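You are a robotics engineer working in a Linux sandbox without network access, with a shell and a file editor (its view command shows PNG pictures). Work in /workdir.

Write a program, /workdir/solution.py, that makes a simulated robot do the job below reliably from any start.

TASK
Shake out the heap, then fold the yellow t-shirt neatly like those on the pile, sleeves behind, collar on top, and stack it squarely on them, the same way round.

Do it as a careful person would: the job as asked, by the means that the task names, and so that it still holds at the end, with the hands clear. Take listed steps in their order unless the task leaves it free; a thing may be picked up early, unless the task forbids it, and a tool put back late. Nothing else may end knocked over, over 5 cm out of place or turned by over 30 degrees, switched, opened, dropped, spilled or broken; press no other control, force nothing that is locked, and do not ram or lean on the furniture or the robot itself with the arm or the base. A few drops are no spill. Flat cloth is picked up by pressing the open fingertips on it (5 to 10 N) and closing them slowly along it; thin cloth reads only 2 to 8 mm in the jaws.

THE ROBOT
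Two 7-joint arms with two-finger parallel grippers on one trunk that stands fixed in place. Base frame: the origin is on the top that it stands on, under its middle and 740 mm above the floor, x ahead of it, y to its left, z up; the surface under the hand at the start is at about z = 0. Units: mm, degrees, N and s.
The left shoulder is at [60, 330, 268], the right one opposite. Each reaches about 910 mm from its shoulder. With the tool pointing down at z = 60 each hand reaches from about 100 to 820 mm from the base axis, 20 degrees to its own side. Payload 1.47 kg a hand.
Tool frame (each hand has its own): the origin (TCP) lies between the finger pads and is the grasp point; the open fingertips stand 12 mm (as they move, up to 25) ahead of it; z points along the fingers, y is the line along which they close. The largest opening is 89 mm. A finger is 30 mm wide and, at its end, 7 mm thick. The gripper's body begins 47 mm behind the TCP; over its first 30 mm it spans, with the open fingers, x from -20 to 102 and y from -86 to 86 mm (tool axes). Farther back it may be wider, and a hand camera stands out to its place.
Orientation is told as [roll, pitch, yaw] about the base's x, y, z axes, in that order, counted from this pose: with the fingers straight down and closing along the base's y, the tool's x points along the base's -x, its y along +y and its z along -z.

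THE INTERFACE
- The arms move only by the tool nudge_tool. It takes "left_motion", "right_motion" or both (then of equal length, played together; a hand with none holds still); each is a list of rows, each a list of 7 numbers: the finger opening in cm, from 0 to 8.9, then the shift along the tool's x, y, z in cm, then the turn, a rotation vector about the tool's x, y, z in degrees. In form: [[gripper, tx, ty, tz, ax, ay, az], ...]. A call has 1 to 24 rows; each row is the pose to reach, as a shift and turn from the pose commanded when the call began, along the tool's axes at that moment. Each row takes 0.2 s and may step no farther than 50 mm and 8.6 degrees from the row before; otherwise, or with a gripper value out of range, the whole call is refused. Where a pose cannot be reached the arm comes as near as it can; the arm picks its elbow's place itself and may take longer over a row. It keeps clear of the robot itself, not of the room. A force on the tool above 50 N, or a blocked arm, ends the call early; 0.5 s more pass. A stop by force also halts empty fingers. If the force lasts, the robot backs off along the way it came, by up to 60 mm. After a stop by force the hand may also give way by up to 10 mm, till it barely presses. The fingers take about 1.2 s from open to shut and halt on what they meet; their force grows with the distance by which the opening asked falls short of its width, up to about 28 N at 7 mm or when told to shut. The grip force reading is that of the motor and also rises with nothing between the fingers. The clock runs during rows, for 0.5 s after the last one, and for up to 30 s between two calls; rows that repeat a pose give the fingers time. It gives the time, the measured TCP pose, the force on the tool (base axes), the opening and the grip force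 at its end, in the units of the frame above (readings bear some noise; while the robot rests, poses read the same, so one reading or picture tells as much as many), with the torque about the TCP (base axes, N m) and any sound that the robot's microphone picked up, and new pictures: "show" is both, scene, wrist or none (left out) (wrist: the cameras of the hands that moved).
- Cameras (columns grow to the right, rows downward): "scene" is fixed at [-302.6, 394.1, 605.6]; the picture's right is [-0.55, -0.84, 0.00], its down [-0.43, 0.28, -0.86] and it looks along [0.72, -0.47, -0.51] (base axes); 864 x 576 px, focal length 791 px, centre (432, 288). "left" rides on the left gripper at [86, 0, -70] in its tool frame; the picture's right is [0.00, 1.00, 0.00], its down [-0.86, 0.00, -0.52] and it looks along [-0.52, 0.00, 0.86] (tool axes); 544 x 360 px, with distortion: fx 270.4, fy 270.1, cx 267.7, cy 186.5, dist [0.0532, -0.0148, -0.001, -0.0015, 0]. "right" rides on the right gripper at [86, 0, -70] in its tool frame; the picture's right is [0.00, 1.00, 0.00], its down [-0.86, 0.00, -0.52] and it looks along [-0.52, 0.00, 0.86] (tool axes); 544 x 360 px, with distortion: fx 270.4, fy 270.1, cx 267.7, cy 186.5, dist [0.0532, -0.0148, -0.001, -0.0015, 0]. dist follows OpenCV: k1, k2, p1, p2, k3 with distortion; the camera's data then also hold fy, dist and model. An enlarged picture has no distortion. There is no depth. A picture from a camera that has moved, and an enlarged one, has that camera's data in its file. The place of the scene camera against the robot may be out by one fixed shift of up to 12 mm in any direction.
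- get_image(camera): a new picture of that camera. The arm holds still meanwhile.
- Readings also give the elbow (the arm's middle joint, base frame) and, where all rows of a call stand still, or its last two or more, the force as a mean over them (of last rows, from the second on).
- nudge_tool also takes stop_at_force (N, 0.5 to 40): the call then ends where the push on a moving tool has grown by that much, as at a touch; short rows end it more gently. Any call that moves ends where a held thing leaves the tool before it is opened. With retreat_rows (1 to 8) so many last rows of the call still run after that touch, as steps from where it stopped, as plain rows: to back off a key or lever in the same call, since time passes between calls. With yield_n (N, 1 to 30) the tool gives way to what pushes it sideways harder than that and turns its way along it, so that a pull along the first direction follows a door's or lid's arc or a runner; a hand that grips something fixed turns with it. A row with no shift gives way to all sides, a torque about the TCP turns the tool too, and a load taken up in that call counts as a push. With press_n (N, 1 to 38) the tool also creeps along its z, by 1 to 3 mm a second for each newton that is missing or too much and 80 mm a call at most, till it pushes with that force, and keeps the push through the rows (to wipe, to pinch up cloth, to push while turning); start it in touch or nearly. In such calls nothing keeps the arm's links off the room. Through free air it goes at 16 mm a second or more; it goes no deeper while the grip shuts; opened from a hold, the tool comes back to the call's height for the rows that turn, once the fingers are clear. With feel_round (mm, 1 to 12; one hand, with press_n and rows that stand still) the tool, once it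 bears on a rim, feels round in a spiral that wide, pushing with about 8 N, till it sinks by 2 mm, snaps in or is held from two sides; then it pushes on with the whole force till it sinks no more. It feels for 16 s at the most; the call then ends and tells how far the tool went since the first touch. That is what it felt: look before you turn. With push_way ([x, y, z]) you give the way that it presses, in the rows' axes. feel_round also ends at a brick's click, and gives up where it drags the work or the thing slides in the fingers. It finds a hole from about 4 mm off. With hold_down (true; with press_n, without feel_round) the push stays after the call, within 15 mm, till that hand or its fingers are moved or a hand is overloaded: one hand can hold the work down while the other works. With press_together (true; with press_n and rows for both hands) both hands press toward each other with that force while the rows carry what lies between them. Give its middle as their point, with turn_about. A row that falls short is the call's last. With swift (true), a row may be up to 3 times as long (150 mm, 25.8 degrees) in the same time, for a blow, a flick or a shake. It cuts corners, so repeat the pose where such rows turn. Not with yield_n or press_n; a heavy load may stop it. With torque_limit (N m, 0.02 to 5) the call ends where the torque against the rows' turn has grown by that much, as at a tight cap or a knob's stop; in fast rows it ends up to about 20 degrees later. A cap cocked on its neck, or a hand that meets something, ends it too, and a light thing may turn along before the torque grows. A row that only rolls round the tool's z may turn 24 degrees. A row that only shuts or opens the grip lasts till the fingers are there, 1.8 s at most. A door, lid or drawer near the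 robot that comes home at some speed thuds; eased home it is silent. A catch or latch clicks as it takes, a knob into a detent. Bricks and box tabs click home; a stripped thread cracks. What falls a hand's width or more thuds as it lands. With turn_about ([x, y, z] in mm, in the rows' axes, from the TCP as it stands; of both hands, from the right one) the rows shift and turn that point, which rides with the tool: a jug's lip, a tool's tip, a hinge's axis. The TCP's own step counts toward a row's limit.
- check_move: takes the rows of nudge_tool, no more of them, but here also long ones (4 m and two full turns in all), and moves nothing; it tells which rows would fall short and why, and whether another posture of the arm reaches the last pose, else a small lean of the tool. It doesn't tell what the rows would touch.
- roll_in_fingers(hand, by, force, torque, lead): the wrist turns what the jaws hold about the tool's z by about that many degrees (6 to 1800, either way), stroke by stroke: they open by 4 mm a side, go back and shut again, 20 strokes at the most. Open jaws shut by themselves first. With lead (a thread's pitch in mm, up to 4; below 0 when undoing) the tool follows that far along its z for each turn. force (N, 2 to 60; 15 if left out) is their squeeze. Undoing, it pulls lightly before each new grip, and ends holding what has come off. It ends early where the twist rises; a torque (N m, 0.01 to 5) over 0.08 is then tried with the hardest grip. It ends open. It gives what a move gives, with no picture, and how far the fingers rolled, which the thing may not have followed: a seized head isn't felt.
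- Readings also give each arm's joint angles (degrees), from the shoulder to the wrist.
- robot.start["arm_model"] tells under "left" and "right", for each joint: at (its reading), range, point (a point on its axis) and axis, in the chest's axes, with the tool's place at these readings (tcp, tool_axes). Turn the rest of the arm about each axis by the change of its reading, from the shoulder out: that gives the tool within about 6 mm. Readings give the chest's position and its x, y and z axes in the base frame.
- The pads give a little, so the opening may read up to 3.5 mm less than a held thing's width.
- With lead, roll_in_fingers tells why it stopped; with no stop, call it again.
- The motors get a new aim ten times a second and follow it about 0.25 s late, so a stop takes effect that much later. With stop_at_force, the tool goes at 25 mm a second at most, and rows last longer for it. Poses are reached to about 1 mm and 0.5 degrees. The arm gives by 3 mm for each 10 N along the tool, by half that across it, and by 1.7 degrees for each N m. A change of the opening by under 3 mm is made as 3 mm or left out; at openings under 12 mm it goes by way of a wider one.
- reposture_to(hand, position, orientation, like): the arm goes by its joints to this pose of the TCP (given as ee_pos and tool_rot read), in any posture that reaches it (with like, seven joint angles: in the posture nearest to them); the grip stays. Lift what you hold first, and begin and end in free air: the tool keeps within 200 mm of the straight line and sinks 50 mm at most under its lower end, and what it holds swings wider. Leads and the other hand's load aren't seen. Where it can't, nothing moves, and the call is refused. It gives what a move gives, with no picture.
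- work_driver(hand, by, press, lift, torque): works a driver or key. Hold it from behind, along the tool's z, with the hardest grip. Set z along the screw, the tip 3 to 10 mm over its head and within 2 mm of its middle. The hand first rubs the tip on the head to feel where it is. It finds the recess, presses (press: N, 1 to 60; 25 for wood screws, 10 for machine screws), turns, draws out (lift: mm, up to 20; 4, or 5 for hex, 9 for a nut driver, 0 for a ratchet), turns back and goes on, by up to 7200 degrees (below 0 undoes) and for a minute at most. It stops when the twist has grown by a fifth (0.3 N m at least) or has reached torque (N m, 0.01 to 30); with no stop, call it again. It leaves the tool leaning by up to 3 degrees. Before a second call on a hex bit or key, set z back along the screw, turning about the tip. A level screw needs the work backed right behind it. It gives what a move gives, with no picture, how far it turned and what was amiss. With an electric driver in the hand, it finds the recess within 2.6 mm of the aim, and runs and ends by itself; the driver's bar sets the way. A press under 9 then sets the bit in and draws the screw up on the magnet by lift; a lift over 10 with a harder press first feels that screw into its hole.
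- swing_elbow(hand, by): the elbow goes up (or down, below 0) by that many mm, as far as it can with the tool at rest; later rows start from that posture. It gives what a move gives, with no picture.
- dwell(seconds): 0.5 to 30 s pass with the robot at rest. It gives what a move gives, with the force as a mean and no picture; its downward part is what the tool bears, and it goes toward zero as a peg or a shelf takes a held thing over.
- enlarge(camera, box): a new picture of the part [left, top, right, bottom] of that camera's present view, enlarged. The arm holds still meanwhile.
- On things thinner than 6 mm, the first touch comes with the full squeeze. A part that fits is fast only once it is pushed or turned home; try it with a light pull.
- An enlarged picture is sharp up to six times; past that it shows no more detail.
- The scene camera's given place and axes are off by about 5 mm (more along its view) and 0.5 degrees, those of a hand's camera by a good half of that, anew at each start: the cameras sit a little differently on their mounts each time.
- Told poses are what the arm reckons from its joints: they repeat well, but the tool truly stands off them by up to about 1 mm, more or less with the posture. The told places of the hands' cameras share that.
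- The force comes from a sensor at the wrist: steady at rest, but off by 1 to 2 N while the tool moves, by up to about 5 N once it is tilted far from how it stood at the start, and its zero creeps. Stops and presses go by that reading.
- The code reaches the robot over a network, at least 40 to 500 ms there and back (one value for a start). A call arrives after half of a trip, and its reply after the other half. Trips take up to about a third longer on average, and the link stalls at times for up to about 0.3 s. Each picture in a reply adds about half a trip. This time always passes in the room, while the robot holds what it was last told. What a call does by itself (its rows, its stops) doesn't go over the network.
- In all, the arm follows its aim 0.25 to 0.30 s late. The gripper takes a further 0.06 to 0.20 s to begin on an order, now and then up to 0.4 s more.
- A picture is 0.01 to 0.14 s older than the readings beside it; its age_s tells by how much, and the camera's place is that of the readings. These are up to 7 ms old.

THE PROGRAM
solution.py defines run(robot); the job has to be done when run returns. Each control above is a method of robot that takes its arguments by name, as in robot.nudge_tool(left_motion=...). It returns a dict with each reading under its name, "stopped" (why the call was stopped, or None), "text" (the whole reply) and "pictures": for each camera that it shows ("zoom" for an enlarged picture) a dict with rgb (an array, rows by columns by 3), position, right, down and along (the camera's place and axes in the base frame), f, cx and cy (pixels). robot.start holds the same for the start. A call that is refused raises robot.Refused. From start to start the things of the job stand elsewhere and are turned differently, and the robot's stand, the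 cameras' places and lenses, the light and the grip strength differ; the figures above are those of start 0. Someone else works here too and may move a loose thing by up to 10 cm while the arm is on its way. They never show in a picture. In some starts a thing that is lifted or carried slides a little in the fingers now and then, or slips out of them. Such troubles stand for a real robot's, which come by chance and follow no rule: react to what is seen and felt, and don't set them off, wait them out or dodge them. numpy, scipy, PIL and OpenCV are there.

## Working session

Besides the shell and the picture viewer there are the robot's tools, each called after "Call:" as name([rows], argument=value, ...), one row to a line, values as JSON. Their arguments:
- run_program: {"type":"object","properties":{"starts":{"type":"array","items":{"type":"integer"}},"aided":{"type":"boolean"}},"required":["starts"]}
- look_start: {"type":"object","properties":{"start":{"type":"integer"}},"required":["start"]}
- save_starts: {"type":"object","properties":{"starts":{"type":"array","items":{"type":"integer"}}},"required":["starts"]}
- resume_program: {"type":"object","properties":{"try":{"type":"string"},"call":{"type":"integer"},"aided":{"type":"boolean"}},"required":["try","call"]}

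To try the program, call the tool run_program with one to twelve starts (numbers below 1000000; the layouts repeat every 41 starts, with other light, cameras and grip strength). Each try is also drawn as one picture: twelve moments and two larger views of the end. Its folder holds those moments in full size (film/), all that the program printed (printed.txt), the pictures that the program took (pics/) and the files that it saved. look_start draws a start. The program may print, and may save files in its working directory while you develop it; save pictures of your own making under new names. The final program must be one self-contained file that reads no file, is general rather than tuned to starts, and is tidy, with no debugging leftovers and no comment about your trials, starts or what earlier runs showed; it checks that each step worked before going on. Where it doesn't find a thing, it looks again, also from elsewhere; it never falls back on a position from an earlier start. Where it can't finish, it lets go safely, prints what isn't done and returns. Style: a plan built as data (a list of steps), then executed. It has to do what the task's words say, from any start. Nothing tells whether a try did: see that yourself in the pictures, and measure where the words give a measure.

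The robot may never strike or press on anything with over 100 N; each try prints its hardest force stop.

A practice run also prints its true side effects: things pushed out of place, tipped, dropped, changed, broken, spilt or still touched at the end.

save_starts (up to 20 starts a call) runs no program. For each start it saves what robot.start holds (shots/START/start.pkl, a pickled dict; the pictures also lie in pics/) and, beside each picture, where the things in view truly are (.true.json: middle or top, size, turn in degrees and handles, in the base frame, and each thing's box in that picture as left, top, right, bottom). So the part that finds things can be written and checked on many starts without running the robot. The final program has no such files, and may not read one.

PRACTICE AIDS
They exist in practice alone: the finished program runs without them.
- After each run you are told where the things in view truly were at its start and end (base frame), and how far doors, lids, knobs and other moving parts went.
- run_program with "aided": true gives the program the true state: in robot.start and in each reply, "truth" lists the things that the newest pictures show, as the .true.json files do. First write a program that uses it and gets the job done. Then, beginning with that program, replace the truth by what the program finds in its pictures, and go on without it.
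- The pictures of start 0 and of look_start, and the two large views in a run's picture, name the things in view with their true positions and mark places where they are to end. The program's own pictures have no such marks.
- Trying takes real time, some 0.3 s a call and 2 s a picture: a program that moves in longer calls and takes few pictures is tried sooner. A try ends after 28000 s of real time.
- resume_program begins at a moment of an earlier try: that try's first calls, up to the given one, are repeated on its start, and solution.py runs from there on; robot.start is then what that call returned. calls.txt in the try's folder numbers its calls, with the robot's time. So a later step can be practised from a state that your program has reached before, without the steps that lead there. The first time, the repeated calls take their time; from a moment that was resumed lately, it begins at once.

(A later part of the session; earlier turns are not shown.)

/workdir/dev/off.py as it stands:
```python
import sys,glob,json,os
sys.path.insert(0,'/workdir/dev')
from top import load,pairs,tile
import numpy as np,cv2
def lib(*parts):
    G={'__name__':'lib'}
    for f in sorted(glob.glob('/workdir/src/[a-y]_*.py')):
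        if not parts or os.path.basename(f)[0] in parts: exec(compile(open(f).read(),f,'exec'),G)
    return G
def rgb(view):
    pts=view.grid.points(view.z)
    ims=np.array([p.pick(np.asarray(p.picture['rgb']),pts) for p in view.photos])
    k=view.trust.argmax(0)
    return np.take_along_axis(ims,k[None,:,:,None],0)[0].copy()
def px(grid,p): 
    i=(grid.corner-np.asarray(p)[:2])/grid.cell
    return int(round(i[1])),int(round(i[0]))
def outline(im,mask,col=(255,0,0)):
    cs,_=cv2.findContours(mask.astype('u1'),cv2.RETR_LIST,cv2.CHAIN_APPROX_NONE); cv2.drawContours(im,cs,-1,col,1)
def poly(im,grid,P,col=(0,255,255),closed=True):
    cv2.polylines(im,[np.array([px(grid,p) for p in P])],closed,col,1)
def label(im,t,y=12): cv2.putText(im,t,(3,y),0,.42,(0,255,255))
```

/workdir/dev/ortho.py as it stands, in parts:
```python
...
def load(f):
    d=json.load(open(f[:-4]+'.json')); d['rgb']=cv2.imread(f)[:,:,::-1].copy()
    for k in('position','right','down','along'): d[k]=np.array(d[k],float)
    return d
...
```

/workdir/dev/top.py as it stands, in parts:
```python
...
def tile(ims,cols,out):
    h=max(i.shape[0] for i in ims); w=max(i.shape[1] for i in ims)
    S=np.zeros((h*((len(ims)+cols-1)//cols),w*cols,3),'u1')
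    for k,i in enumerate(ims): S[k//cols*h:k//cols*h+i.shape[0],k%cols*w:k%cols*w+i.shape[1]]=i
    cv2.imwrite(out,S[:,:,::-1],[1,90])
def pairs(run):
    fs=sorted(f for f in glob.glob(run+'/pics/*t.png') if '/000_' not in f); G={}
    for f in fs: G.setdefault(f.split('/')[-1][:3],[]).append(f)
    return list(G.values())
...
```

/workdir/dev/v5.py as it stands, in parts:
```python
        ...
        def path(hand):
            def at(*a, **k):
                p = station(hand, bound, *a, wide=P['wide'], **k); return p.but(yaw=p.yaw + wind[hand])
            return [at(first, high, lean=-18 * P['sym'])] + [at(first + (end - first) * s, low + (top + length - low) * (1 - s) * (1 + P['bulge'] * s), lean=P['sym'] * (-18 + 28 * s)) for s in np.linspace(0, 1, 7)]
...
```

View /workdir/pics/a.jpg

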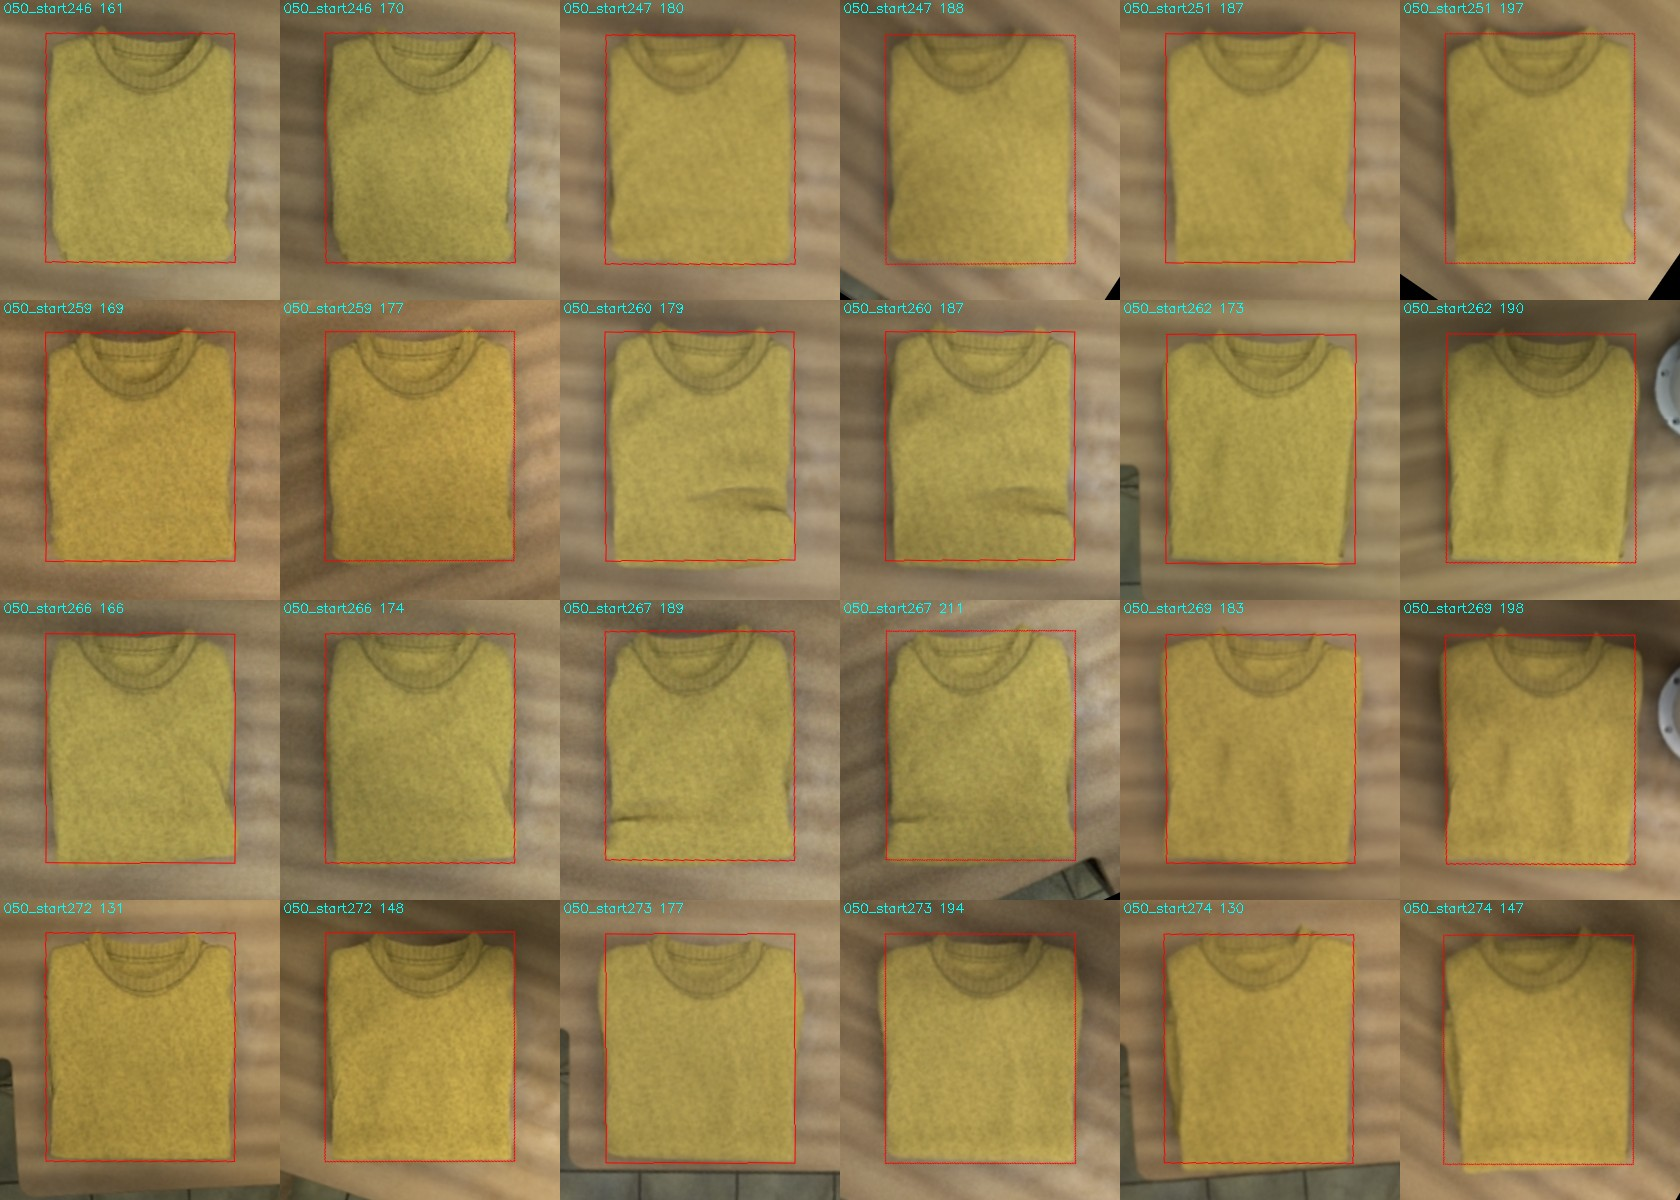

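```bash
cd /workdir && cat src/f_folder.py; grep -n "def stack_flaw" -A22 src/*.py
```

```text
# Shaking, folding and stacking

HANG_X = 310
SLEEVE_HANG, HEM_HANG = 410, 465

Flap = namedtuple("Flap", "edge crease landing")
Bite = namedtuple("Bite", "opening inset surface")
Lay = namedtuple("Lay", "start end high low lean")

SLEEVE_LAYS = {1: Lay((110, 0), (480, 0), 375, 33, 0), -1: Lay((530, 0), (180, 0), 375, 33, 0)}
CORNER_LAY = Lay((110, 0), (445, 0), 375, 33, 0)
HEM_LAYS = {1: Lay((145, 0), (522, 0), 440, 50, 20), -1: Lay((511, 0), (116, 0), 440, 50, 20)}
SIDE_BITE, END_BITE, SCOOP_BITE, SCOOP_LEAN = Bite(40, 12, 3), Bite(40, 42, 6), Bite(50, 22, 2), 45
LETTING_GO = [(2, 1, 14), (5, 2, 20), (8, 3, 26), (11, 4, 32), (14, 5, 36), (17, 6, 36), (32, 12, 36), (34, 35, 36),
              (27, 100, 36)]
CENTRING_PIVOT, CENTRING_TURN = 160, 0.12


def abreast(twists, middle, z, half, line=90, lean=(0, 0)):
    """Both hands holding the shirt, on a line that runs from the right one to the left one."""
    return {hand: eased(hand, Pose.at(np.add(middle, SIDE[hand] * half * heading(line)), z, twists[hand] + line, lean))
            for hand in HANDS}


def in_turn(*stations):
    return {hand: [station[hand] for station in stations] for hand in HANDS}


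def lowering(twists, lay, half, line=90):
    """The stations at which a hanging shirt is drawn out on the table, the wrists leaning back over it at the end."""
    run = np.subtract(lay.end, lay.start)
    back = -lay.lean * unit(run)
    return [abreast(twists, lay.start, lay.high + 15, half, line),
            *(abreast(twists, lay.start + 0.96 * share * run, lay.high + (lay.low + 9 - lay.high) * share, half, line,
                      back * max(2 * share - 1, 0)) for share in np.linspace(0, 1, 5)),
            abreast(twists, lay.end, lay.low, half, line, back)]


def carrying(hand, patch, packet, pile, elbow_bound):
    """One hand's way with the packet: scoop, rise, hang, a trial lay that shows the collar, the lay, and off."""
    side, out, half = SIDE[hand], packet.along, packet.width / 2 - 24
    turn = wrap(pile.angle - packet.angle, 0, 180)
    fold, end = packet.place(packet.length / 2), pile.place(PACKET_LENGTH / 2 - 26, 4)
    start = end - pile.along * (PACKET_LENGTH + 12)
    low, high = PILE_TOP + 16, PILE_TOP + PACKET_LENGTH

    def at(middle, z, turned=turn, lean=0, grip=0):
        ahead = heading(packet.angle + turned)
        xy, yaw = middle + side * (half + 3) * across(ahead), packet.angle + turned - 90
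        pose = touching(xy, z, yaw, lean * ahead + 5 * side * across(ahead), grip)
        return touching(xy, z, yaw, eased(hand, pose, elbow_bound=elbow_bound).lean, grip)

    opening, inset, surface = SCOOP_BITE
    under = patch.edge(packet.place(0, side * half), out) - out * (inset + opening / 2 * np.cos(np.radians(SCOOP_LEAN)))
    scoop = touching(under, surface, packet.angle - 90, SCOOP_LEAN * out + 5 * side * across(out), opening)
    rise = [at(fold - back * out, z, 0, lean)
            for back, z, lean in ((20, 45, SCOOP_LEAN), (40, 155, 30), (30, high + 30, 18))]
    lay = [at(start + (end - start) * share, low + (high - low) * (1 - share) * (1 + 0.3 * share))
           for share in np.linspace(0, 1, 7)]
    leave = [at(end + shift * pile.along, low + up, grip=grip) for shift, up, grip in LETTING_GO]
    return [scoop, *rise, at(start, high + 30), *lay[:4], at(end - 58 * pile.along, low + 105), *lay, *leave]


def swung(ways, pivot, angle):
    """The ways turned about an upright axis."""
    turn = Frame((0, 0), angle).place
    return {hand: [pose.but(xy=pivot + turn(*(pose.xy - pivot)), lean=turn(*pose.lean), yaw=pose.yaw + angle)
                   for pose in way] for hand, way in ways.items()}


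class Folder(Mover):
    """Shakes, lays, folds and carries the shirt with both hands."""

    def lifting(self, spots, closing, opening, slide=(0, 0)):
        """The stations of a pinch at these spots and just above it, and the hands' turn against their line."""
        pinches = {hand: self.pinch_pose(hand, spots[hand], closing, opening) for hand in HANDS}
        lifted = {hand: eased(hand, pose.but(xy=pose.xy + slide, z=110, grip=0)) for hand, pose in pinches.items()}
        line = wrap(angle_of(spots["left"] - spots["right"]), 90)
        return [pinches, lifted], {hand: pose.yaw - line for hand, pose in pinches.items()}

    def hang(self, spots, closing, opening, z, half, slide=(0, 0)):
        """Lifts the shirt by two spots till it hangs between the hands; returns their turn against their line."""
        stations, twists = self.lifting(spots, closing, opening, slide)
        ways = self.approach([in_turn(*stations, abreast(twists, (HANG_X, 0), z, half))])
        self.pinch({hand: way[0] for hand, way in ways.items()}, opening, slide)
        self.move({hand: way[1:] for hand, way in ways.items()})
        self.check_hold(HANDS)
        return {hand: way[-1].yaw - 90 for hand, way in ways.items()}

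    def shake_and_lay(self, twists, z, half, lay):
        """Shakes the hanging shirt and draws it out on the table."""
        hold = dict(self.pose)
        strokes = [(30, -50), (-30, 30), (30, -50), (-30, 30), (0, 0), (0, 0)]
        self.move({hand: [hold[hand].but(x=HANG_X + ahead, y=SIDE[hand] * half, z=z + up) for ahead, up in strokes]
                   for hand in HANDS}, step=140, swift=True)
        run = unit(np.subtract(lay.end, lay.start))
        options = [in_turn(*lowering(twists, lay._replace(start=lay.start + cut * run), half))
                   for cut in range(0, 200, 30)]
        if self.room(options[0]) < AMPLE_ROOM:
            for hand in HANDS:
                self.raise_elbow(hand)
        ways = next((ways for ways in options if self.room(ways) > 0), None)
        if ways is None:
            raise Setback("no room to lay the shirt out")
        self.move(ways, step=35)
        self.check_hold(HANDS)
        self.release()

    def shake_by_sleeves(self, patch, tips, lay):
        """Hangs the shirt taut between these tips, shakes it and lays it down."""
        span = tips["left"] - tips["right"]
        spots = {hand: patch.inward(tips[hand], 24) for hand in HANDS}
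        twists = self.hang(spots, across(span), 44, SLEEVE_HANG, max(125, np.linalg.norm(span) / 2 - 35))
        self.play(self.divide(in_turn(abreast(twists, (HANG_X, 0), SLEEVE_HANG, 270)), 10, 7), stop_at_force=2)
        half = (self.pose["left"].y - self.pose["right"].y) / 2 - 5
        self.shake_and_lay(twists, SLEEVE_HANG, half, lay)

    def shake_by_hem(self, patch, direction):
        """Hangs the shirt by its hem, which lies in that direction along x, and lays it flat the same way round."""
        toward = np.array([direction, 0.0])
        corners = hem_corners(patch, toward)
        hem = unit(corners["left"] - corners["right"])
        inward = across(hem) * -np.sign(across(hem) @ toward)
        spots = {hand: patch.edge(corners[hand] - 22 * SIDE[hand] * hem + 60 * inward, -inward) + 15 * inward
                 for hand in HANDS}
        half = np.linalg.norm(spots["left"] - spots["right"]) / 2
        twists = self.hang(spots, inward, 40, HEM_HANG, half, slide=20 * inward)
        self.shake_and_lay(twists, HEM_HANG, half + 2, HEM_LAYS[direction])

    def turn_by_sleeves(self, patch, tips):
        """Lays the shirt down a quarter turn round; returns where each hand has left its sleeve."""
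        spots = {hand: patch.inward(tips[hand], 24) for hand in HANDS}
        stations, twists = self.lifting(spots, across(tips["left"] - tips["right"]), 44)
        plans = []
        for side in (1, -1):
            lay = Lay((HANG_X + 10, -150 * side), (HANG_X, 100 * side), 340, 33, 0)
            plans.append(in_turn(*stations, abreast(twists, (HANG_X + 10, 0), 370, 165),
                                 abreast(twists, (HANG_X + 10, -75 * side), 370, 165, 90 + 45 * side),
                                 *lowering(twists, lay, 165, 90 + 90 * side)))
        ways = self.approach(plans)
        self.pinch({hand: way[0] for hand, way in ways.items()}, 44)
        self.move({hand: way[1:] for hand, way in ways.items()}, step=35)
        self.check_hold(HANDS)
        self.release()
        return {hand: way[-1].xy for hand, way in ways.items()}

    def drag(self, spots, shift):
        """Draws the cloth along the table under the fingertips, which unrolls its trailing edge."""
        opening = 30
        ends = [{hand: self.pinch_pose(hand, spots[hand] + shift, heading(SIDE[hand] * line), opening)
                 for hand in HANDS} for line in (90, 45, 135, 0)]
        ways = self.approach([{hand: [pose.but(xy=pose.xy - shift), pose] for hand, pose in poses.items()}
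                              for poses in ends])
        strokes = [(share * shift, opening) for share in np.linspace(0, 1, 7)]
        self.press({hand: way[0] for hand, way in ways.items()}, strokes)
        self.release(opening)

    def fold(self, flaps, way, bite, draw=0):
        """Pinches two places on an edge, draws the cloth back that far and carries them that way over their creases."""
        opening, inset, surface = bite
        sweep = 35
        slide = way * opening / 2

        def arc(hand, flap, splay):
            spot = flap.edge + inset * way
            first = self.pinch_pose(hand, spot, way, opening, surface)
            poses = [touching(spot, surface, first.yaw, first.lean + splay, opening)]
            radius = (flap.crease - spot - slide) @ way
            for share in np.linspace(0, 1, 7):
                xy = spot + slide + way * (radius * (1 - np.cos(np.pi * share)) - draw)
                z = surface + share * (flap.landing - surface) + (0.8 * radius + 6) * np.sin(np.pi * share)
                poses.append(touching(xy, z, first.yaw, eased(hand, touching(xy, z, first.yaw, splay)).lean))
            return poses + [self.hover(hand, poses[-1].but(xy=poses[-1].xy + sweep * way, grip=36))]

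        apart = across(way) * np.sign(across(way) @ (flaps[0].edge - flaps[1].edge))
        orders = sorted((HANDS, HANDS[::-1]), key=lambda hands: -SIDE[hands[0]] * (apart[1] - apart[0] * way[1]))
        plans = [{hand: arc(hand, flap, sign * splay * apart) for hand, flap, sign in zip(hands, flaps, (1, -1))}
                 for hands in orders for splay in (0, 12)]
        ways = self.approach(plans)
        self.pinch({hand: poses[0] for hand, poses in ways.items()}, opening, slide)
        self.move({hand: poses[1 if draw else 2:-1] for hand, poses in ways.items()}, step=25)
        self.check_hold(HANDS)
        self.release(36, sweep * way)

    def carry(self, patch, packet, pile):
        """Scoops up the packet by its fold, lets it hang and lays it on the pile, the fold coming down last."""
        plans = [{hand: carrying(hand, patch, packet, pile, bound) for hand in HANDS}
                 for bound in (ELBOW_BOUND - 38, ELBOW_BOUND)]
        scoop, rise, hang, trial, lay, leave = staged(self.approach(plans, breaks=[4]), [1, 4, 5, 10, 17])
        run_up = (SCOOP_BITE.inset + 12) * packet.along
        outside = {hand: pose.but(xy=pose.xy + run_up) for hand, [pose] in scoop.items()}
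        self.move({hand: [pose.raised(60), pose.raised(20), pose] for hand, pose in outside.items()})
        self.move(scoop, step=10)
        self.move({hand: [pose.but(grip=0)] for hand, pose in self.pose.items()})
        self.check_hold(HANDS)
        self.move(rise, step=25)
        for hand in HANDS:
            self.raise_elbow(hand)
        self.lower(hang, trial, show="wrist")
        angle = CENTRING_TURN * self.collar_offset(pile)
        centred = [swung(ways, pile.place(CENTRING_PIVOT), angle) for ways in (hang, lay, leave)]
        if self.room(*centred) > 0:
            hang, lay, leave = centred
        self.lower(hang, lay)
        self.move(leave, step=20)

    def lower(self, hang, ways, **options):
        """Lets the packet hang still, then follows the ways down."""
        self.check_hold(HANDS)
        self.move({hand: poses * 6 for hand, poses in hang.items()}, step=25)
        self.move(ways, step=25, **options)
        self.check_hold(HANDS)

    def collar_offset(self, pile):
        """How far to the left of the pile's middle the collar of the half-laid packet lies; 0 if it does not show."""
        grid = Grid(*(pile.middle[:, None] + [-170, 170]), 1.5)
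        view = TopView([Photo(self.reply["pictures"][hand]) for hand in HANDS], grid, STACK_TOP)
        darkness, _, offset = front_neckline(view, Frame(pile.middle, pile.angle), (-84, -24), 44)
        return offset if darkness > 0.018 else 0

    def gather(self, spot, side):
        """Lifts the cloth at this spot with one hand and draws it out across the bench, coming from that side."""
        hand = "left" if spot[1] > 0 else "right"
        self.stand_aside(OTHER[hand])
        plans = []
        for closing in heading(np.arange(0, 180, 45)).T:
            pinch = self.pinch_pose(hand, spot, closing, 44)
            places = [(*spot, 200), (HANG_X, 0, 450), (420, 110 * side, 400), (220, -30 * side, 50)]
            plans.append({hand: [pinch, *(eased(hand, Pose(*place, pinch.yaw, 0, 0, 0)) for place in places)]})
        way = self.approach(plans)[hand]
        self.play(self.divide({hand: way[:1]}, 10, 7), stop_at_force=3)
        self.pinch({hand: self.pose[hand]}, 44)
        self.move({hand: way[1:]}, step=35)
        self.check_hold([hand])
        self.release()

    def let_go(self):
        """Puts down over the table whatever the hands hold, opens them and lifts them."""
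        holding = [hand for hand in HANDS if not self.pose[hand].grip]
        shift = np.array([HANG_X, 0]) - np.mean([pose.xy for pose in self.pose.values()], axis=0)
        over = {hand: eased(hand, pose.but(xy=pose.xy + shift, lean=(0, 0))) for hand, pose in self.pose.items()}
        stages = [lambda: {hand: [pose.but(grip=max(pose.grip, 45))] for hand, pose in self.pose.items()},
                  lambda: {hand: [eased(hand, pose.but(z=max(pose.z, 160)))] for hand, pose in self.pose.items()}]
        if any(self.pose[hand].z > 110 for hand in holding):
            stages.insert(0, lambda: {hand: [pose, eased(hand, pose.but(z=60))] for hand, pose in over.items()})
        for stage in stages:
            with suppress(Setback, self.robot.Refused):
                self.move(stage())
src/e_pile.py:73:def stack_flaw(patch, pile):
src/e_pile.py-74-    """The worst of the top shirt's overhang, its collar's offset and its wrinkles, as a share of what is allowed."""
src/e_pile.py-75-    frame = Frame(pile.middle, pile.angle)
src/e_pile.py-76-    darkness, u, v = front_neckline(patch.view, frame, (-82, -10), 50)
src/e_pile.py-77-    body = (patch.depth(patch.places) > 20) & (frame.local(patch.places)[0] > u + 18)
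src/e_pile.py-78-    wrinkles = np.percentile(np.abs(patch.view.creases(3)[patch.mask][body]), 98) if body.any() else 1
src/e_pile.py-79-    overhang = pile.gap_to(patch.rim.T).max()
src/e_pile.py-80-    return max(overhang / 21, abs(u + 51) / 22, abs(v) / 21, 2 - darkness / 0.03, wrinkles / 0.075)
src/e_pile.py-81-
src/e_pile.py-82-
src/e_pile.py-83-def table_end(patch):
src/e_pile.py-84-    """How far ahead the wooden top reaches beside the bench, on the side of this pile."""
src/e_pile.py-85-    view = patch.view
src/e_pile.py-86-    top = (view.seen & (view.green < 0.07)) | (patch.depth_map > -12)
src/e_pile.py-87-    across_lane = np.sign(patch.middle[1]) * np.linspace(440, 530, 10)
src/e_pile.py-88-    return next((x for x in range(int(patch.middle[0]), 480, 5)
src/e_pile.py-89-                 if view.grid.sample(top, [(x, y) for y in across_lane]).mean() < 0.6), 480)
src/e_pile.py-90-
src/e_pile.py-91-
src/e_pile.py-92-FOOT_CLEARANCE, UPRIGHT_REACH, WRIST_SHIFT = 100, 226, 4.6
src/e_pile.py-93-BENCH_HALF_WIDTH, STAGE = 375, (355, 250)
src/e_pile.py-94-PIVOT_LEAD, MOST_SLIP, MOST_CURVE = 35, 7, 0.3
src/e_pile.py-95-MOST_SIDE_LEAN, BACK_LEAN, RUN_UP = 9, 4, 25
```

```bash
cd /workdir && cat src/d_hands.py; ls dev; cat dev/build.sh; ls runs | tail -60
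```

```text
# Reaching and pinching

PINCH_FORCE = 8
AMPLE_ROOM = 18
SHOULDER_TURN = 70
LONGEST_SPAN = 615
ELBOW_BOUND = -35


def wrist_and_elbow(hand, pose):
    """Roughly how far the wrist is from the shoulder's axis and from the shoulder, and the elbow's x."""
    tool = pose.axes[:, 2]
    flange = pose.place - 269 * tool - [*SHOULDER[hand], 268]
    out = np.array([*unit(flange[:2]), 0])
    wrist = flange - 76 * unit(np.cross(tool, np.cross(out, tool)))
    radius, span = wrist @ out, np.linalg.norm(wrist)
    bend = np.arccos(np.clip((298**2 + span**2 - 351**2) / (2 * 298 * span), -1, 1))
    return radius, span, SHOULDER[hand][0] + out[0] * 298 * np.cos(np.arctan2(wrist[2], radius) + bend)


def eased(hand, pose, way=(1.0, 0.0), elbow_bound=ELBOW_BOUND):
    """The pose, leant along that line just enough for the arm to be neither cramped nor stretched."""
    way = np.asarray(way) * (1 if (pose.xy - SHOULDER[hand]) @ way >= 0 else -1)
    stretched = wrist_and_elbow(hand, pose)[1] > LONGEST_SPAN
    for lean in range(0, 44, 2):
        leant = pose.but(lean=pose.lean + lean * (-way if stretched else way))
        radius, span, elbow_x = wrist_and_elbow(hand, leant)
        if radius > 145 and elbow_x > elbow_bound and span <= LONGEST_SPAN:
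            break
    return leant


def touching(xy, surface, yaw, lean=(0, 0), opening=0):
    """The pose in which the fingertips meet a level surface at this place."""
    pose = Pose.at(xy, 0, yaw, lean, opening)
    axes = pose.axes
    tips = axes[:, 2] * finger_reach(opening)
    drop = abs(axes[2, 0]) * 15 + abs(axes[2, 1]) * (opening / 2 + 7)
    return pose.but(xy=pose.xy - tips[:2], z=surface - tips[2] + drop)


def wrist_turn(hand, pose):
    """The last joint's turn from its stop, 0 to 360."""
    out = (pose.place - 269 * pose.axes[:, 2])[:2] - SHOULDER[hand]
    return (pose.yaw - angle_of(out)) * SIDE[hand]


def wound(hand, way, period=180):
    """The way with each further half or whole turn of the jaws that the wrist allows."""
    ways = [[pose.but(yaw=pose.yaw + period * k) for pose in way] for k in range(-4, 5)]
    return [way for way in ways if all(8 < wrist_turn(hand, pose) < 352 for pose in way)]


def staged(ways, breaks):
    """The ways cut before these way points, where the elbows are to be raised."""
    cuts = [0, *breaks, None]
    return [{hand: way[start:end] for hand, way in ways.items()} for start, end in zip(cuts, cuts[1:])]


def camera_gap(ways):
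    """A quick measure of the room between each hand's camera and the other hand."""
    gaps = []
    for poses in zip(*ways.values()):
        cameras = [pose.place + pose.axes @ [86, 0, -70] for pose in poses]
        bodies = [pose.place + pose.axes @ [0, 0, -70] for pose in poses]
        gaps += [np.linalg.norm(cameras[0] - cameras[1]) - 54]
        gaps += [np.linalg.norm(camera - body) - 65 for camera, body in zip(cameras, bodies[::-1])]
    return min(gaps)


class Hands(Arms):
    """Cloth handling with one hand or both."""

    def routes(self, goals):
        """Ways through free air to these poses: straight, or turning the hands while they are well apart."""
        def apart(hand, like, x=None):
            x = np.clip(like.x, 210, 450) if x is None else x
            return eased(hand, Pose.at((x, 170 * SIDE[hand]), 260, like.yaw, grip=goals[hand].grip))

        now = self.pose
        yield {hand: [goal] for hand, goal in goals.items()}
        yield {hand: [apart(hand, goal), goal] for hand, goal in goals.items()}
        yield {hand: [apart(hand, now[hand]), goal] for hand, goal in goals.items()}
        yield {hand: [apart(hand, now[hand]), apart(hand, now[hand], 345),
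                      apart(hand, goal, 345), apart(hand, goal), goal] for hand, goal in goals.items()}

    def roomiest(self, options, stages_of=lambda option: [option]):
        """The first option with ample room, else the one with the most; None if all are too tight."""
        rated = []
        for option in options:
            stages = stages_of(option)
            rated.append((self.room(*stages), option))
            if rated[-1][0] >= AMPLE_ROOM and self.reachable(stages[0]):
                return option
        rated = sorted((pair for pair in rated if 0 < pair[0] < AMPLE_ROOM), key=lambda pair: -pair[0])
        return next((option for _, option in rated[:6] if self.reachable(stages_of(option)[0])), None)

    def travel(self, route, **options):
        """Moves empty hands through free air."""
        self.move({hand: way + way[-1:] for hand, way in route.items()}, step=60, turn=14, swift=True, **options)

    def go_to(self, goals, **options):
        route = self.roomiest(self.routes(goals))
        if route is None:
            for hand in goals:
                self.raise_elbow(hand)
            route = self.roomiest(self.routes(goals))
        if route is None:
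            raise Setback("no free way for the arms")
        self.travel(route, **options)

    def approach(self, plans, breaks=()):
        """Brings the hands over the start of the best of these plans, and returns it with its turn of the jaws."""
        def stages(option):
            route, ways = option
            first, *rest = staged(ways, breaks)
            return [{hand: route[hand] + way for hand, way in first.items()}, *rest]

        def options():
            for plan in plans:
                turned = [{}]
                for hand, way in plan.items():
                    turned = [{**ways, hand: option} for ways in turned for option in wound(hand, way)]
                for ways in turned:
                    if len(ways) == 1 or camera_gap(ways) > 0:
                        for route in self.routes({hand: self.hover(hand, way[0]) for hand, way in ways.items()}):
                            yield route, ways

        best = self.roomiest(options(), stages)
        if best is None:
            raise Setback("out of reach")
        self.travel(best[0])
        return best[1]

    def upright(self, hand, pose, shoulder_turn=None):
        """The joints that reach a pose with the elbow at its highest, or with the shoulder turned as given."""
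        bearing = -SIDE[hand] * angle_of((pose.place - 269 * pose.axes[:, 2])[:2] - SHOULDER[hand])
        joints = self.arm[hand].solve(np.array([bearing, 10, 0, 100, 0, 90, wrist_turn(hand, pose) - 180]), pose, 1.0)
        if shoulder_turn is None:
            return joints
        return self.arm[hand].solve(joints + (shoulder_turn - joints[0]) * np.array([1, 0, -1, 0, 0, 0, 0]), pose)

    def swing_room(self, hand, joints):
        """The least gap while the arm goes by its joints to that posture."""
        way = np.linspace(self.joints(hand), joints, 12)[1:]
        other = OTHER[hand]
        return room_left({hand: np.array([self.arm[hand].balls(stop, OPEN) for stop in way]),
                          other: self.arm[other].balls(self.joints(other), OPEN)[None]})

    def swing(self, hand, pose, joints):
        """Takes an empty hand to a pose by way of its joints."""
        turn = Rotation.from_matrix(pose.axes @ DOWN).as_euler("xyz", degrees=True)
        try:
            self.reply = self.robot.reposture_to(hand=hand, position=pose.place.tolist(), orientation=turn.tolist(),
                                                 like=joints.tolist())
        except self.robot.Refused as refusal:
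            raise Setback(str(refusal)) from refusal
        self.read_pose(hand, pose.yaw, self.pose[hand].grip)

    def square_elbows(self):
        """Brings the arms back to the posture in which the elbows give way sideways, not backward."""
        for hand in HANDS:
            if abs(self.joints(hand)[0] - SHOULDER_TURN) > 14:
                self.swing(hand, self.pose[hand], self.upright(hand, self.pose[hand], SHOULDER_TURN))

    def pinch_pose(self, hand, xy, closing, opening=40, surface=3):
        """Fingertips on the cloth at this place, closing along that line."""
        yaw = angle_of(closing) - 90
        lean = eased(hand, touching(xy, surface, yaw, opening=opening), across(unit(closing))).lean
        return touching(xy, surface, yaw, lean, opening)

    @staticmethod
    def hover(hand, pose):
        return eased(hand, pose.raised(85))

    def press(self, poses, strokes):
        """Presses the open fingertips on the cloth and keeps them pressed through these (shift, opening) pairs."""
        self.move({hand: [pose.raised(25), pose.raised(4)] for hand, pose in poses.items()}, step=35)
        self.play({hand: [pose, pose, *(pose.but(xy=pose.xy + shift, grip=grip) for shift, grip in strokes)]
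                   for hand, pose in self.pose.items() if hand in poses}, press_n=PINCH_FORCE)

    def pinch(self, poses, opening, slide=(0, 0)):
        """Closes the fingers slowly along the cloth; a slide of half the opening keeps one finger in its place."""
        grips = [*range(opening - 4, 11, -4), 0, 0]
        self.press(poses, [(np.multiply(slide, 1 - grip / opening), grip) for grip in grips])
        self.check_hold(poses)

    def check_hold(self, hands):
        for hand in hands:
            if self.width(hand) < 0.4:
                raise Setback(f"the {hand} hand holds nothing")

    def release(self, opening=45, sweep=(0, 0)):
        """Opens both hands and lifts them off; with a sweep they first brush the edge that they held flat."""
        self.move({hand: [self.pose[hand].but(grip=opening)] for hand in HANDS})
        swept = {hand: pose.but(xy=pose.xy + sweep) for hand, pose in self.pose.items()}
        options = [{hand: [pose, pose.but(xy=pose.xy + 0.2 * np.asarray(sweep)).raised(25),
                           self.hover(hand, pose.but(xy=pose.xy + [3 * ahead, 0], lean=pose.lean + [ahead, 0]))]
                    for hand, pose in swept.items()} for ahead in (0, 10, 20)]
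        self.move(max(options, key=lambda ways: min(self.room(ways), AMPLE_ROOM)), step=18 if np.any(sweep) else 45)
aid1.py
base0.py
build.sh
calib.py
calib2.py
calib3.py
chroma.py
corners.py
crumples.py
dbg.py
dbg2.py
e1.py
e2.py
e3.py
e4.py
e5.py
e6.py
e7.py
e_pinch.py
edges.py
edit.py
endmeasure.py
ends.py
faces.py
faces2.py
fake.py
faults.py
faults2.py
hem1.py
hem2.py
hem3.py
hemview.py
kin.py
lane.py
lateral.py
looks.py
measure.py
off.py
only_pile.py
ortho.py
p1.py
pilecases.sh
pilelog.sh
pv.py
rgbview.py
roomview.py
seq.py
seqs.sh
sheet.py
sim.py
simall.sh
skew.py
stacks.py
stage.py
stagemap.py
strips.py
sv.py
t1.py
t2.py
t3.py
t4.py
top.py
trial.py
v1.py
v2.py
v3.py
v4.py
v5.py
walk.py
watch.py
why.py
x1.py
cd /workdir; cat src/[a-y]_*.py dev/dbg.py dev/dbg2.py dev/aid1.py "$@" > solution.py; python -c "import ast;ast.parse(open('solution.py').read())"; rm -rf /tmp/ticket_*; date
046_start123
046_start124
046_start126
046_start128
046_start129
046_start130
046_start135
046_start136
046_start137
046_start138
046_start142
046_start143
047_start164
047_start165
047_start166
047_start167
047_start168
047_start169
047_start171
047_start176
047_start182
047_start183
047_start188
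047_start193
048_start205
048_start206
048_start207
048_start208
048_start209
048_start210
048_start211
048_start213
048_start214
048_start215
048_start216
048_start221
049_start222
049_start230
049_start31
049_start32
049_start33
049_start34
049_start35
049_start36
049_start37
049_start38
049_start39
049_start40
050_start246
050_start247
050_start251
050_start259
050_start260
050_start262
050_start266
050_start267
050_start269
050_start272
050_start273
050_start274
```

```bash
cd /workdir && cat > /tmp/v.py <<'EOF'
import sys; sys.path.insert(0,'/workdir/dev')
from off import *
G=lib(); G.pop('__name__'); globals().update(G)
ims=[]
for r in sys.argv[1:]:
    P=pairs(r); k=max(i for i,p in enumerate(P) if len(p)==2)
    for f in (*P[k],P[k+1][0]):
        im=np.array(load(f)['rgb']); im=np.clip(im*(170/np.percentile(im,90)),0,255).astype('u1'); label(im,r[5:]+' '+f.split('/')[-1][:9]); ims.append(im)
tile(ims,3,'/workdir/pics/a.jpg')
EOF
python /tmp/v.py runs/050_start260 runs/050_start267 runs/050_start259 runs/049_start34
```

```text
(no output)
```

View /workdir/pics/a.jpg

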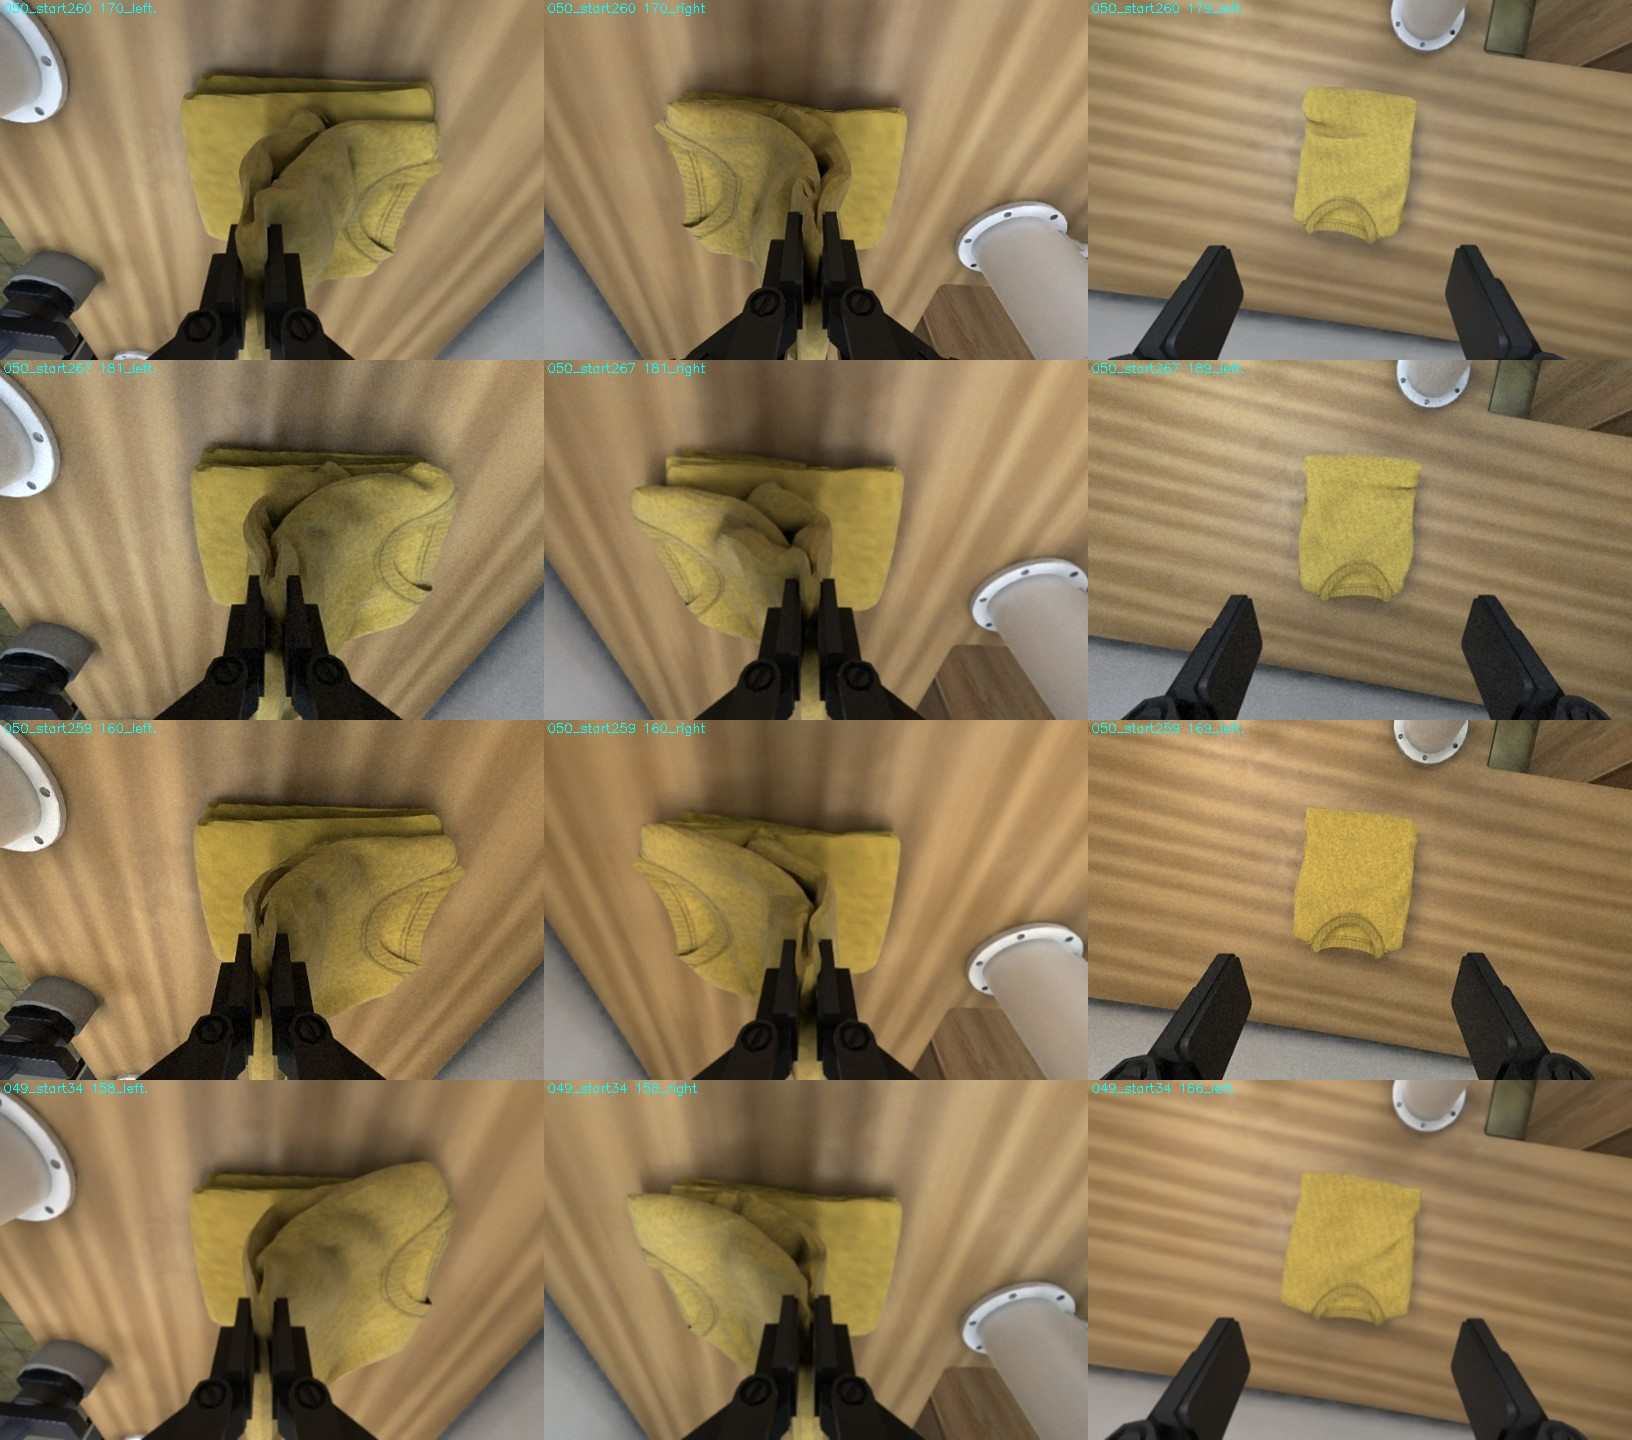

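```bash
cd /workdir && cat dev/dbg.py dev/dbg2.py dev/aid1.py | head -150; tail -40 runs/047_start164/printed.txt | cut -c1-200; cat runs/050_start260/pics/170_left.json
```

```text
import os, time, json
START = int(os.getcwd().split('start')[-1].split('_')[0]) if 'start' in os.getcwd() else 0
LOG = open('log.txt', 'a'); T0 = time.time()
def log(*a):
    LOG.write(' '.join(str(np.round(x, 1).tolist()) if isinstance(x, (np.ndarray, float, np.floating)) else str(x) for x in a) + '\n'); LOG.flush()
class Spy:
    def __init__(s, r):
        import pickle
        if 'arm_model' not in r.start: r.start['arm_model'] = pickle.load(open(f'/workdir/shots/{START}/start.pkl', 'rb'))['arm_model']
        s.r = r; s.start = r.start; s.Refused = r.Refused; s.n = 0; s.truth = {t['name']: t for t in r.start.get('truth') or []}
    def __getattr__(s, name):
        def call(**k):
            s.n += 1
            try: d = getattr(s.r, name)(**k)
            except s.r.Refused as e:
                log(f'#{s.n} {name} REFUSED', e); raise
            for t in d.get('truth') or []: s.truth[t['name']] = t
            if name == 'check_move' and 'every' in d['text']: pass
            elif name == 'check_move': log(f'#{s.n} check', d['text'][:260].replace('\n', ';'))
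            elif 'left_ee_pos' in d:
                hs = [h for h in HANDS if h + '_motion' in k or k.get('hand') == h]
                log(f"#{s.n} [{time.time()-T0:.0f}s t={d['time']}] {name[:5]}", {a: (np.round(b).astype(int).tolist() if a == 'like' else b) for a, b in k.items() if 'motion' not in a and b != 'none' and a not in ('position', 'orientation', 'hand')} or '', 'STOP ' + d['stopped'] if d['stopped'] else '',
                    *[f"| {h[0]} {np.round(d[h+'_ee_pos']).astype(int).tolist()} {np.round(d[h+'_tool_rot']).astype(int).tolist()} F{d[h+'_force']} w{d[h+'_width']} e{d[h+'_elbow'][0]:.0f} j{','.join(str(round(x)) for x in d[h+'_joint angles'])}" for h in hs])
                hp = [l for l in d['text'].split('\n') if 'hardest' in l]
                if hp and hp != getattr(s, 'hp', None): s.hp = hp; log('    HARDEST', hp)
                if 'short' in d['text']: log('    SHORT', d['text'].split('time:')[0][:300])
                if 'sound' in d['text'] or 'heard' in d['text']: log('    SOUND', [l for l in d['text'].split('\n') if 'sound' in l or 'heard' in l])
            return d
        return call
    def shirt(s):
        t = s.truth.get('yellow t-shirt')
        if t: log('    truth', t['own_corners'], 'box', t['corners'], 'neck', t['neck'], 'open', t['lies_open'], 'top', t['top_z'])
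        return t
    def face_down(s):
        c = np.array(s.truth['yellow t-shirt']['own_corners'])[:, :2]
        return (c[:, 0] * np.roll(c[:, 1], -1) - c[:, 1] * np.roll(c[:, 0], -1)).sum() < 0
_room = Arms.room
def room(s, *ways, **k):
    r = _room(s, *ways, **k)
    if k and r < 18: log('    room', round(r), why(s, *ways, **k))
    s.tried = getattr(s, 'tried', []) + [(r, ways)]; s.rooms = getattr(s, 'rooms', []) + [round(r)]; return r
Arms.room = room
_roomiest = Hands.roomiest
def roomiest(s, *a):
    s.rooms = []; s.tried = []; t = time.process_time(); r = _roomiest(s, *a)
    if len(s.rooms) > 1 or r is None or s.rooms[0] < 25: log('    rooms', s.rooms, f'{time.process_time()-t:.1f}s')
    if s.rooms and max(s.rooms) < 12: log('    why', why(s, *max(s.tried, key=lambda p: p[0])[1]))
    return r
Hands.roomiest = roomiest
def why(H, *stages, postures={}):
    poses = dict(H.pose); Q = {h: H.joints(h) for h in HANDS}; out = []
    for h, p in postures.items(): poses[h], Q[h] = p
    for sn, ways in enumerate(stages):
        tracks = H.divide(ways, 45, 14, poses); n = len(next(iter(tracks.values()))); B = {}
        for h in HANDS:
            q = Q[h]; bs = []; worst = (999,); T = tracks.get(h, [poses[h]] * n); qs = []
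            if sn and h in ways: q = H.arm[h].elbow_raised(q)
            for i, p in enumerate(T):
                q, b, sl = H.arm[h].follow(q, [p]); bs.append(b[0]); qs.append(np.round(q).astype(int).tolist())
                if sl < worst[0]: worst = (round(sl), i, qs[-1], np.round(p).astype(int).tolist())
            B[h] = np.array(bs); Q[h] = q; poses[h] = T[-1]
            if worst[0] < 3: out.append((sn, h, 'joint', worst))
            r = Arm.RADII; fx = fixed_balls(); k = len(Arm.HAND_BALLS)
            for name, g in (('fixed', np.linalg.norm(B[h][:, :k, None] - fx[:, :3], axis=3) - r[:k, None] - fx[:, 3]), ('rear', B[h][..., 0] - r - WORKPLACE_X[0]), ('front', WORKPLACE_X[1] - B[h][..., 0] - r), ('table', B[h][:, :1, 2] - r[0])):
                if g.min() < 15:
                    i = np.unravel_index(g.argmin(), g.shape); out.append((sn, h, name, round(g.min()), [int(x) for x in i], np.round(T[i[0]]).astype(int).tolist(), qs[i[0]]))
        g = np.linalg.norm(B['left'][:, :, None] - B['right'][:, None], axis=3) - r[:, None] - r
        if g.min() < 15:
            i = np.unravel_index(g.argmin(), g.shape); out.append((sn, 'arms', round(g.min()), [int(x) for x in i], [np.round(t[i[0]]).astype(int).tolist() for t in tracks.values()]))
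    return out

def ticket(name):
    for k in range(1000):
        try: os.mkdir(f'/tmp/ticket_{name}_{k}'); return k
        except FileExistsError: pass

_swing_room = Hands.swing_room
def swing_room(s, h, q):
    r = _swing_room(s, h, q)
    if r < 18: log('    swing room', round(r), np.round(s.joints(h)).tolist(), np.round(q).tolist())
    return r
Hands.swing_room = swing_room

def piles(H):
    ts = sorted((t for t in H.reply.get('truth') or [] if t['name'].startswith('folded')), key=lambda t: -t['centre'][2])
    if ts: log('    piles', [(t['centre'], wrap(t['yaw'] - 90)) for t in ts])
    H.robot.shirt()
def traced(cls, name, after=None):
    f = getattr(cls, name) if cls else globals()[name]
    def g(*a, **k):
        r = f(*a, **k); after(r, *a, **k); return r
    setattr(cls, name, g) if cls else globals().__setitem__(name, g)
traced(Job, 'look', lambda r, j, *a: (j.hands.robot.shirt(), log('LOOK', j.shirt.middle, round(j.shirt.area))))
traced(Job, 'look_at_pile', lambda b, j, *a: (piles(j.hands), log('PILE', j.pile.middle, wrap(j.pile.angle))))
traced(Job, 'find_pile', lambda b, j, *a: (piles(j.hands), j.pile and log('PILE', j.pile.middle, wrap(j.pile.angle), 'lane', j.lane)))
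traced(Job, 'look_at_stack', lambda b, j, *a: (piles(j.hands), j.stack and log('STACK', j.stack.block.middle, wrap(j.stack.block.angle), *j.stack.block[2:], 'over', 100 * j.stack[2])))
traced(Job, 'is_packet', lambda b, j: log('PACKET', b, j.packet.length, j.packet.width, 100 * j.shirt.area / j.packet.length / j.packet.width))
traced(None, 'steps_left', lambda r, j, f, s: log('LEFT', s, [x.name for x in r][:3], len(r)))
traced(None, 'fit_outline', lambda r, p, *a: log('FIT', a[0] if a else '', r[0].collar, r[0].angle, 'miss', r[1].mean(), r[1].max()))
traced(None, 'block_around', lambda b, p, *a: log('BLOCK', *b))
traced(None, 'collar_lines', lambda c, *a: log('COLLAR', np.array(c, float) * 100))
traced(None, 'hem_corners', lambda c, *a: log('HEM', c['left'], c['right'], np.linalg.norm(c['left'] - c['right'])))
traced(Mover, 'stroke', lambda r, s, h, face, path, low: log('PUSH', face, path[0].middle, wrap(path[0].angle), '->', path[-1].middle, wrap(path[-1].angle), 'r', min(np.linalg.norm(p.behind(face) - SHOULDER[h]) for p in path)))
_attempt = attempt
def attempt(job, step):
    log('=====', step.name); ok = _attempt(job, step); log('CHECK', step.name, 'ok' if ok else 'FAILED'); return ok
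_print = print
def print(*a): log('PRINT', *a); _print(*a)
_run = run
def run(robot):
    try: _run(Spy(robot))
    except Exception:
        import traceback; log(traceback.format_exc()); raise
    log('END')
traced(Folder, 'collar_offset', lambda r, s, pile: (s.robot.truth and log('PEEK', r, np.array(Frame(pile.middle, pile.angle).local(np.array(s.robot.truth['yellow t-shirt']['neck'])[:2])))))

_neck = front_neckline
def front_neckline(*a):
    r = _neck(*a); log('NECK', r[0] * 1000, *r[1:]); return r
_front = Job.shows_front
def shows_front(j):
    r = _front(j); R = j.hands.robot
    log('FACE', ('up' if r else 'down') if not R.truth else 'down' if R.face_down() else 'up', j.frame.collar, j.frame.angle, 'seen', r)
    return r
Job.shows_front = shows_front
{"position": [322.9, 395.5, 251.6], "right": [0.9926, 0.0667, -0.1017], "down": [0.1137, -0.805, 0.5824], "along": [-0.0429, -0.5896, -0.8066], "f": 270.4, "cx": 267.7, "cy": 186.5, "fy": 270.1, "dist": [0.0532, -0.0148, -0.001, -0.0015, 0], "model": "radial", "age_s": 0.02}
```

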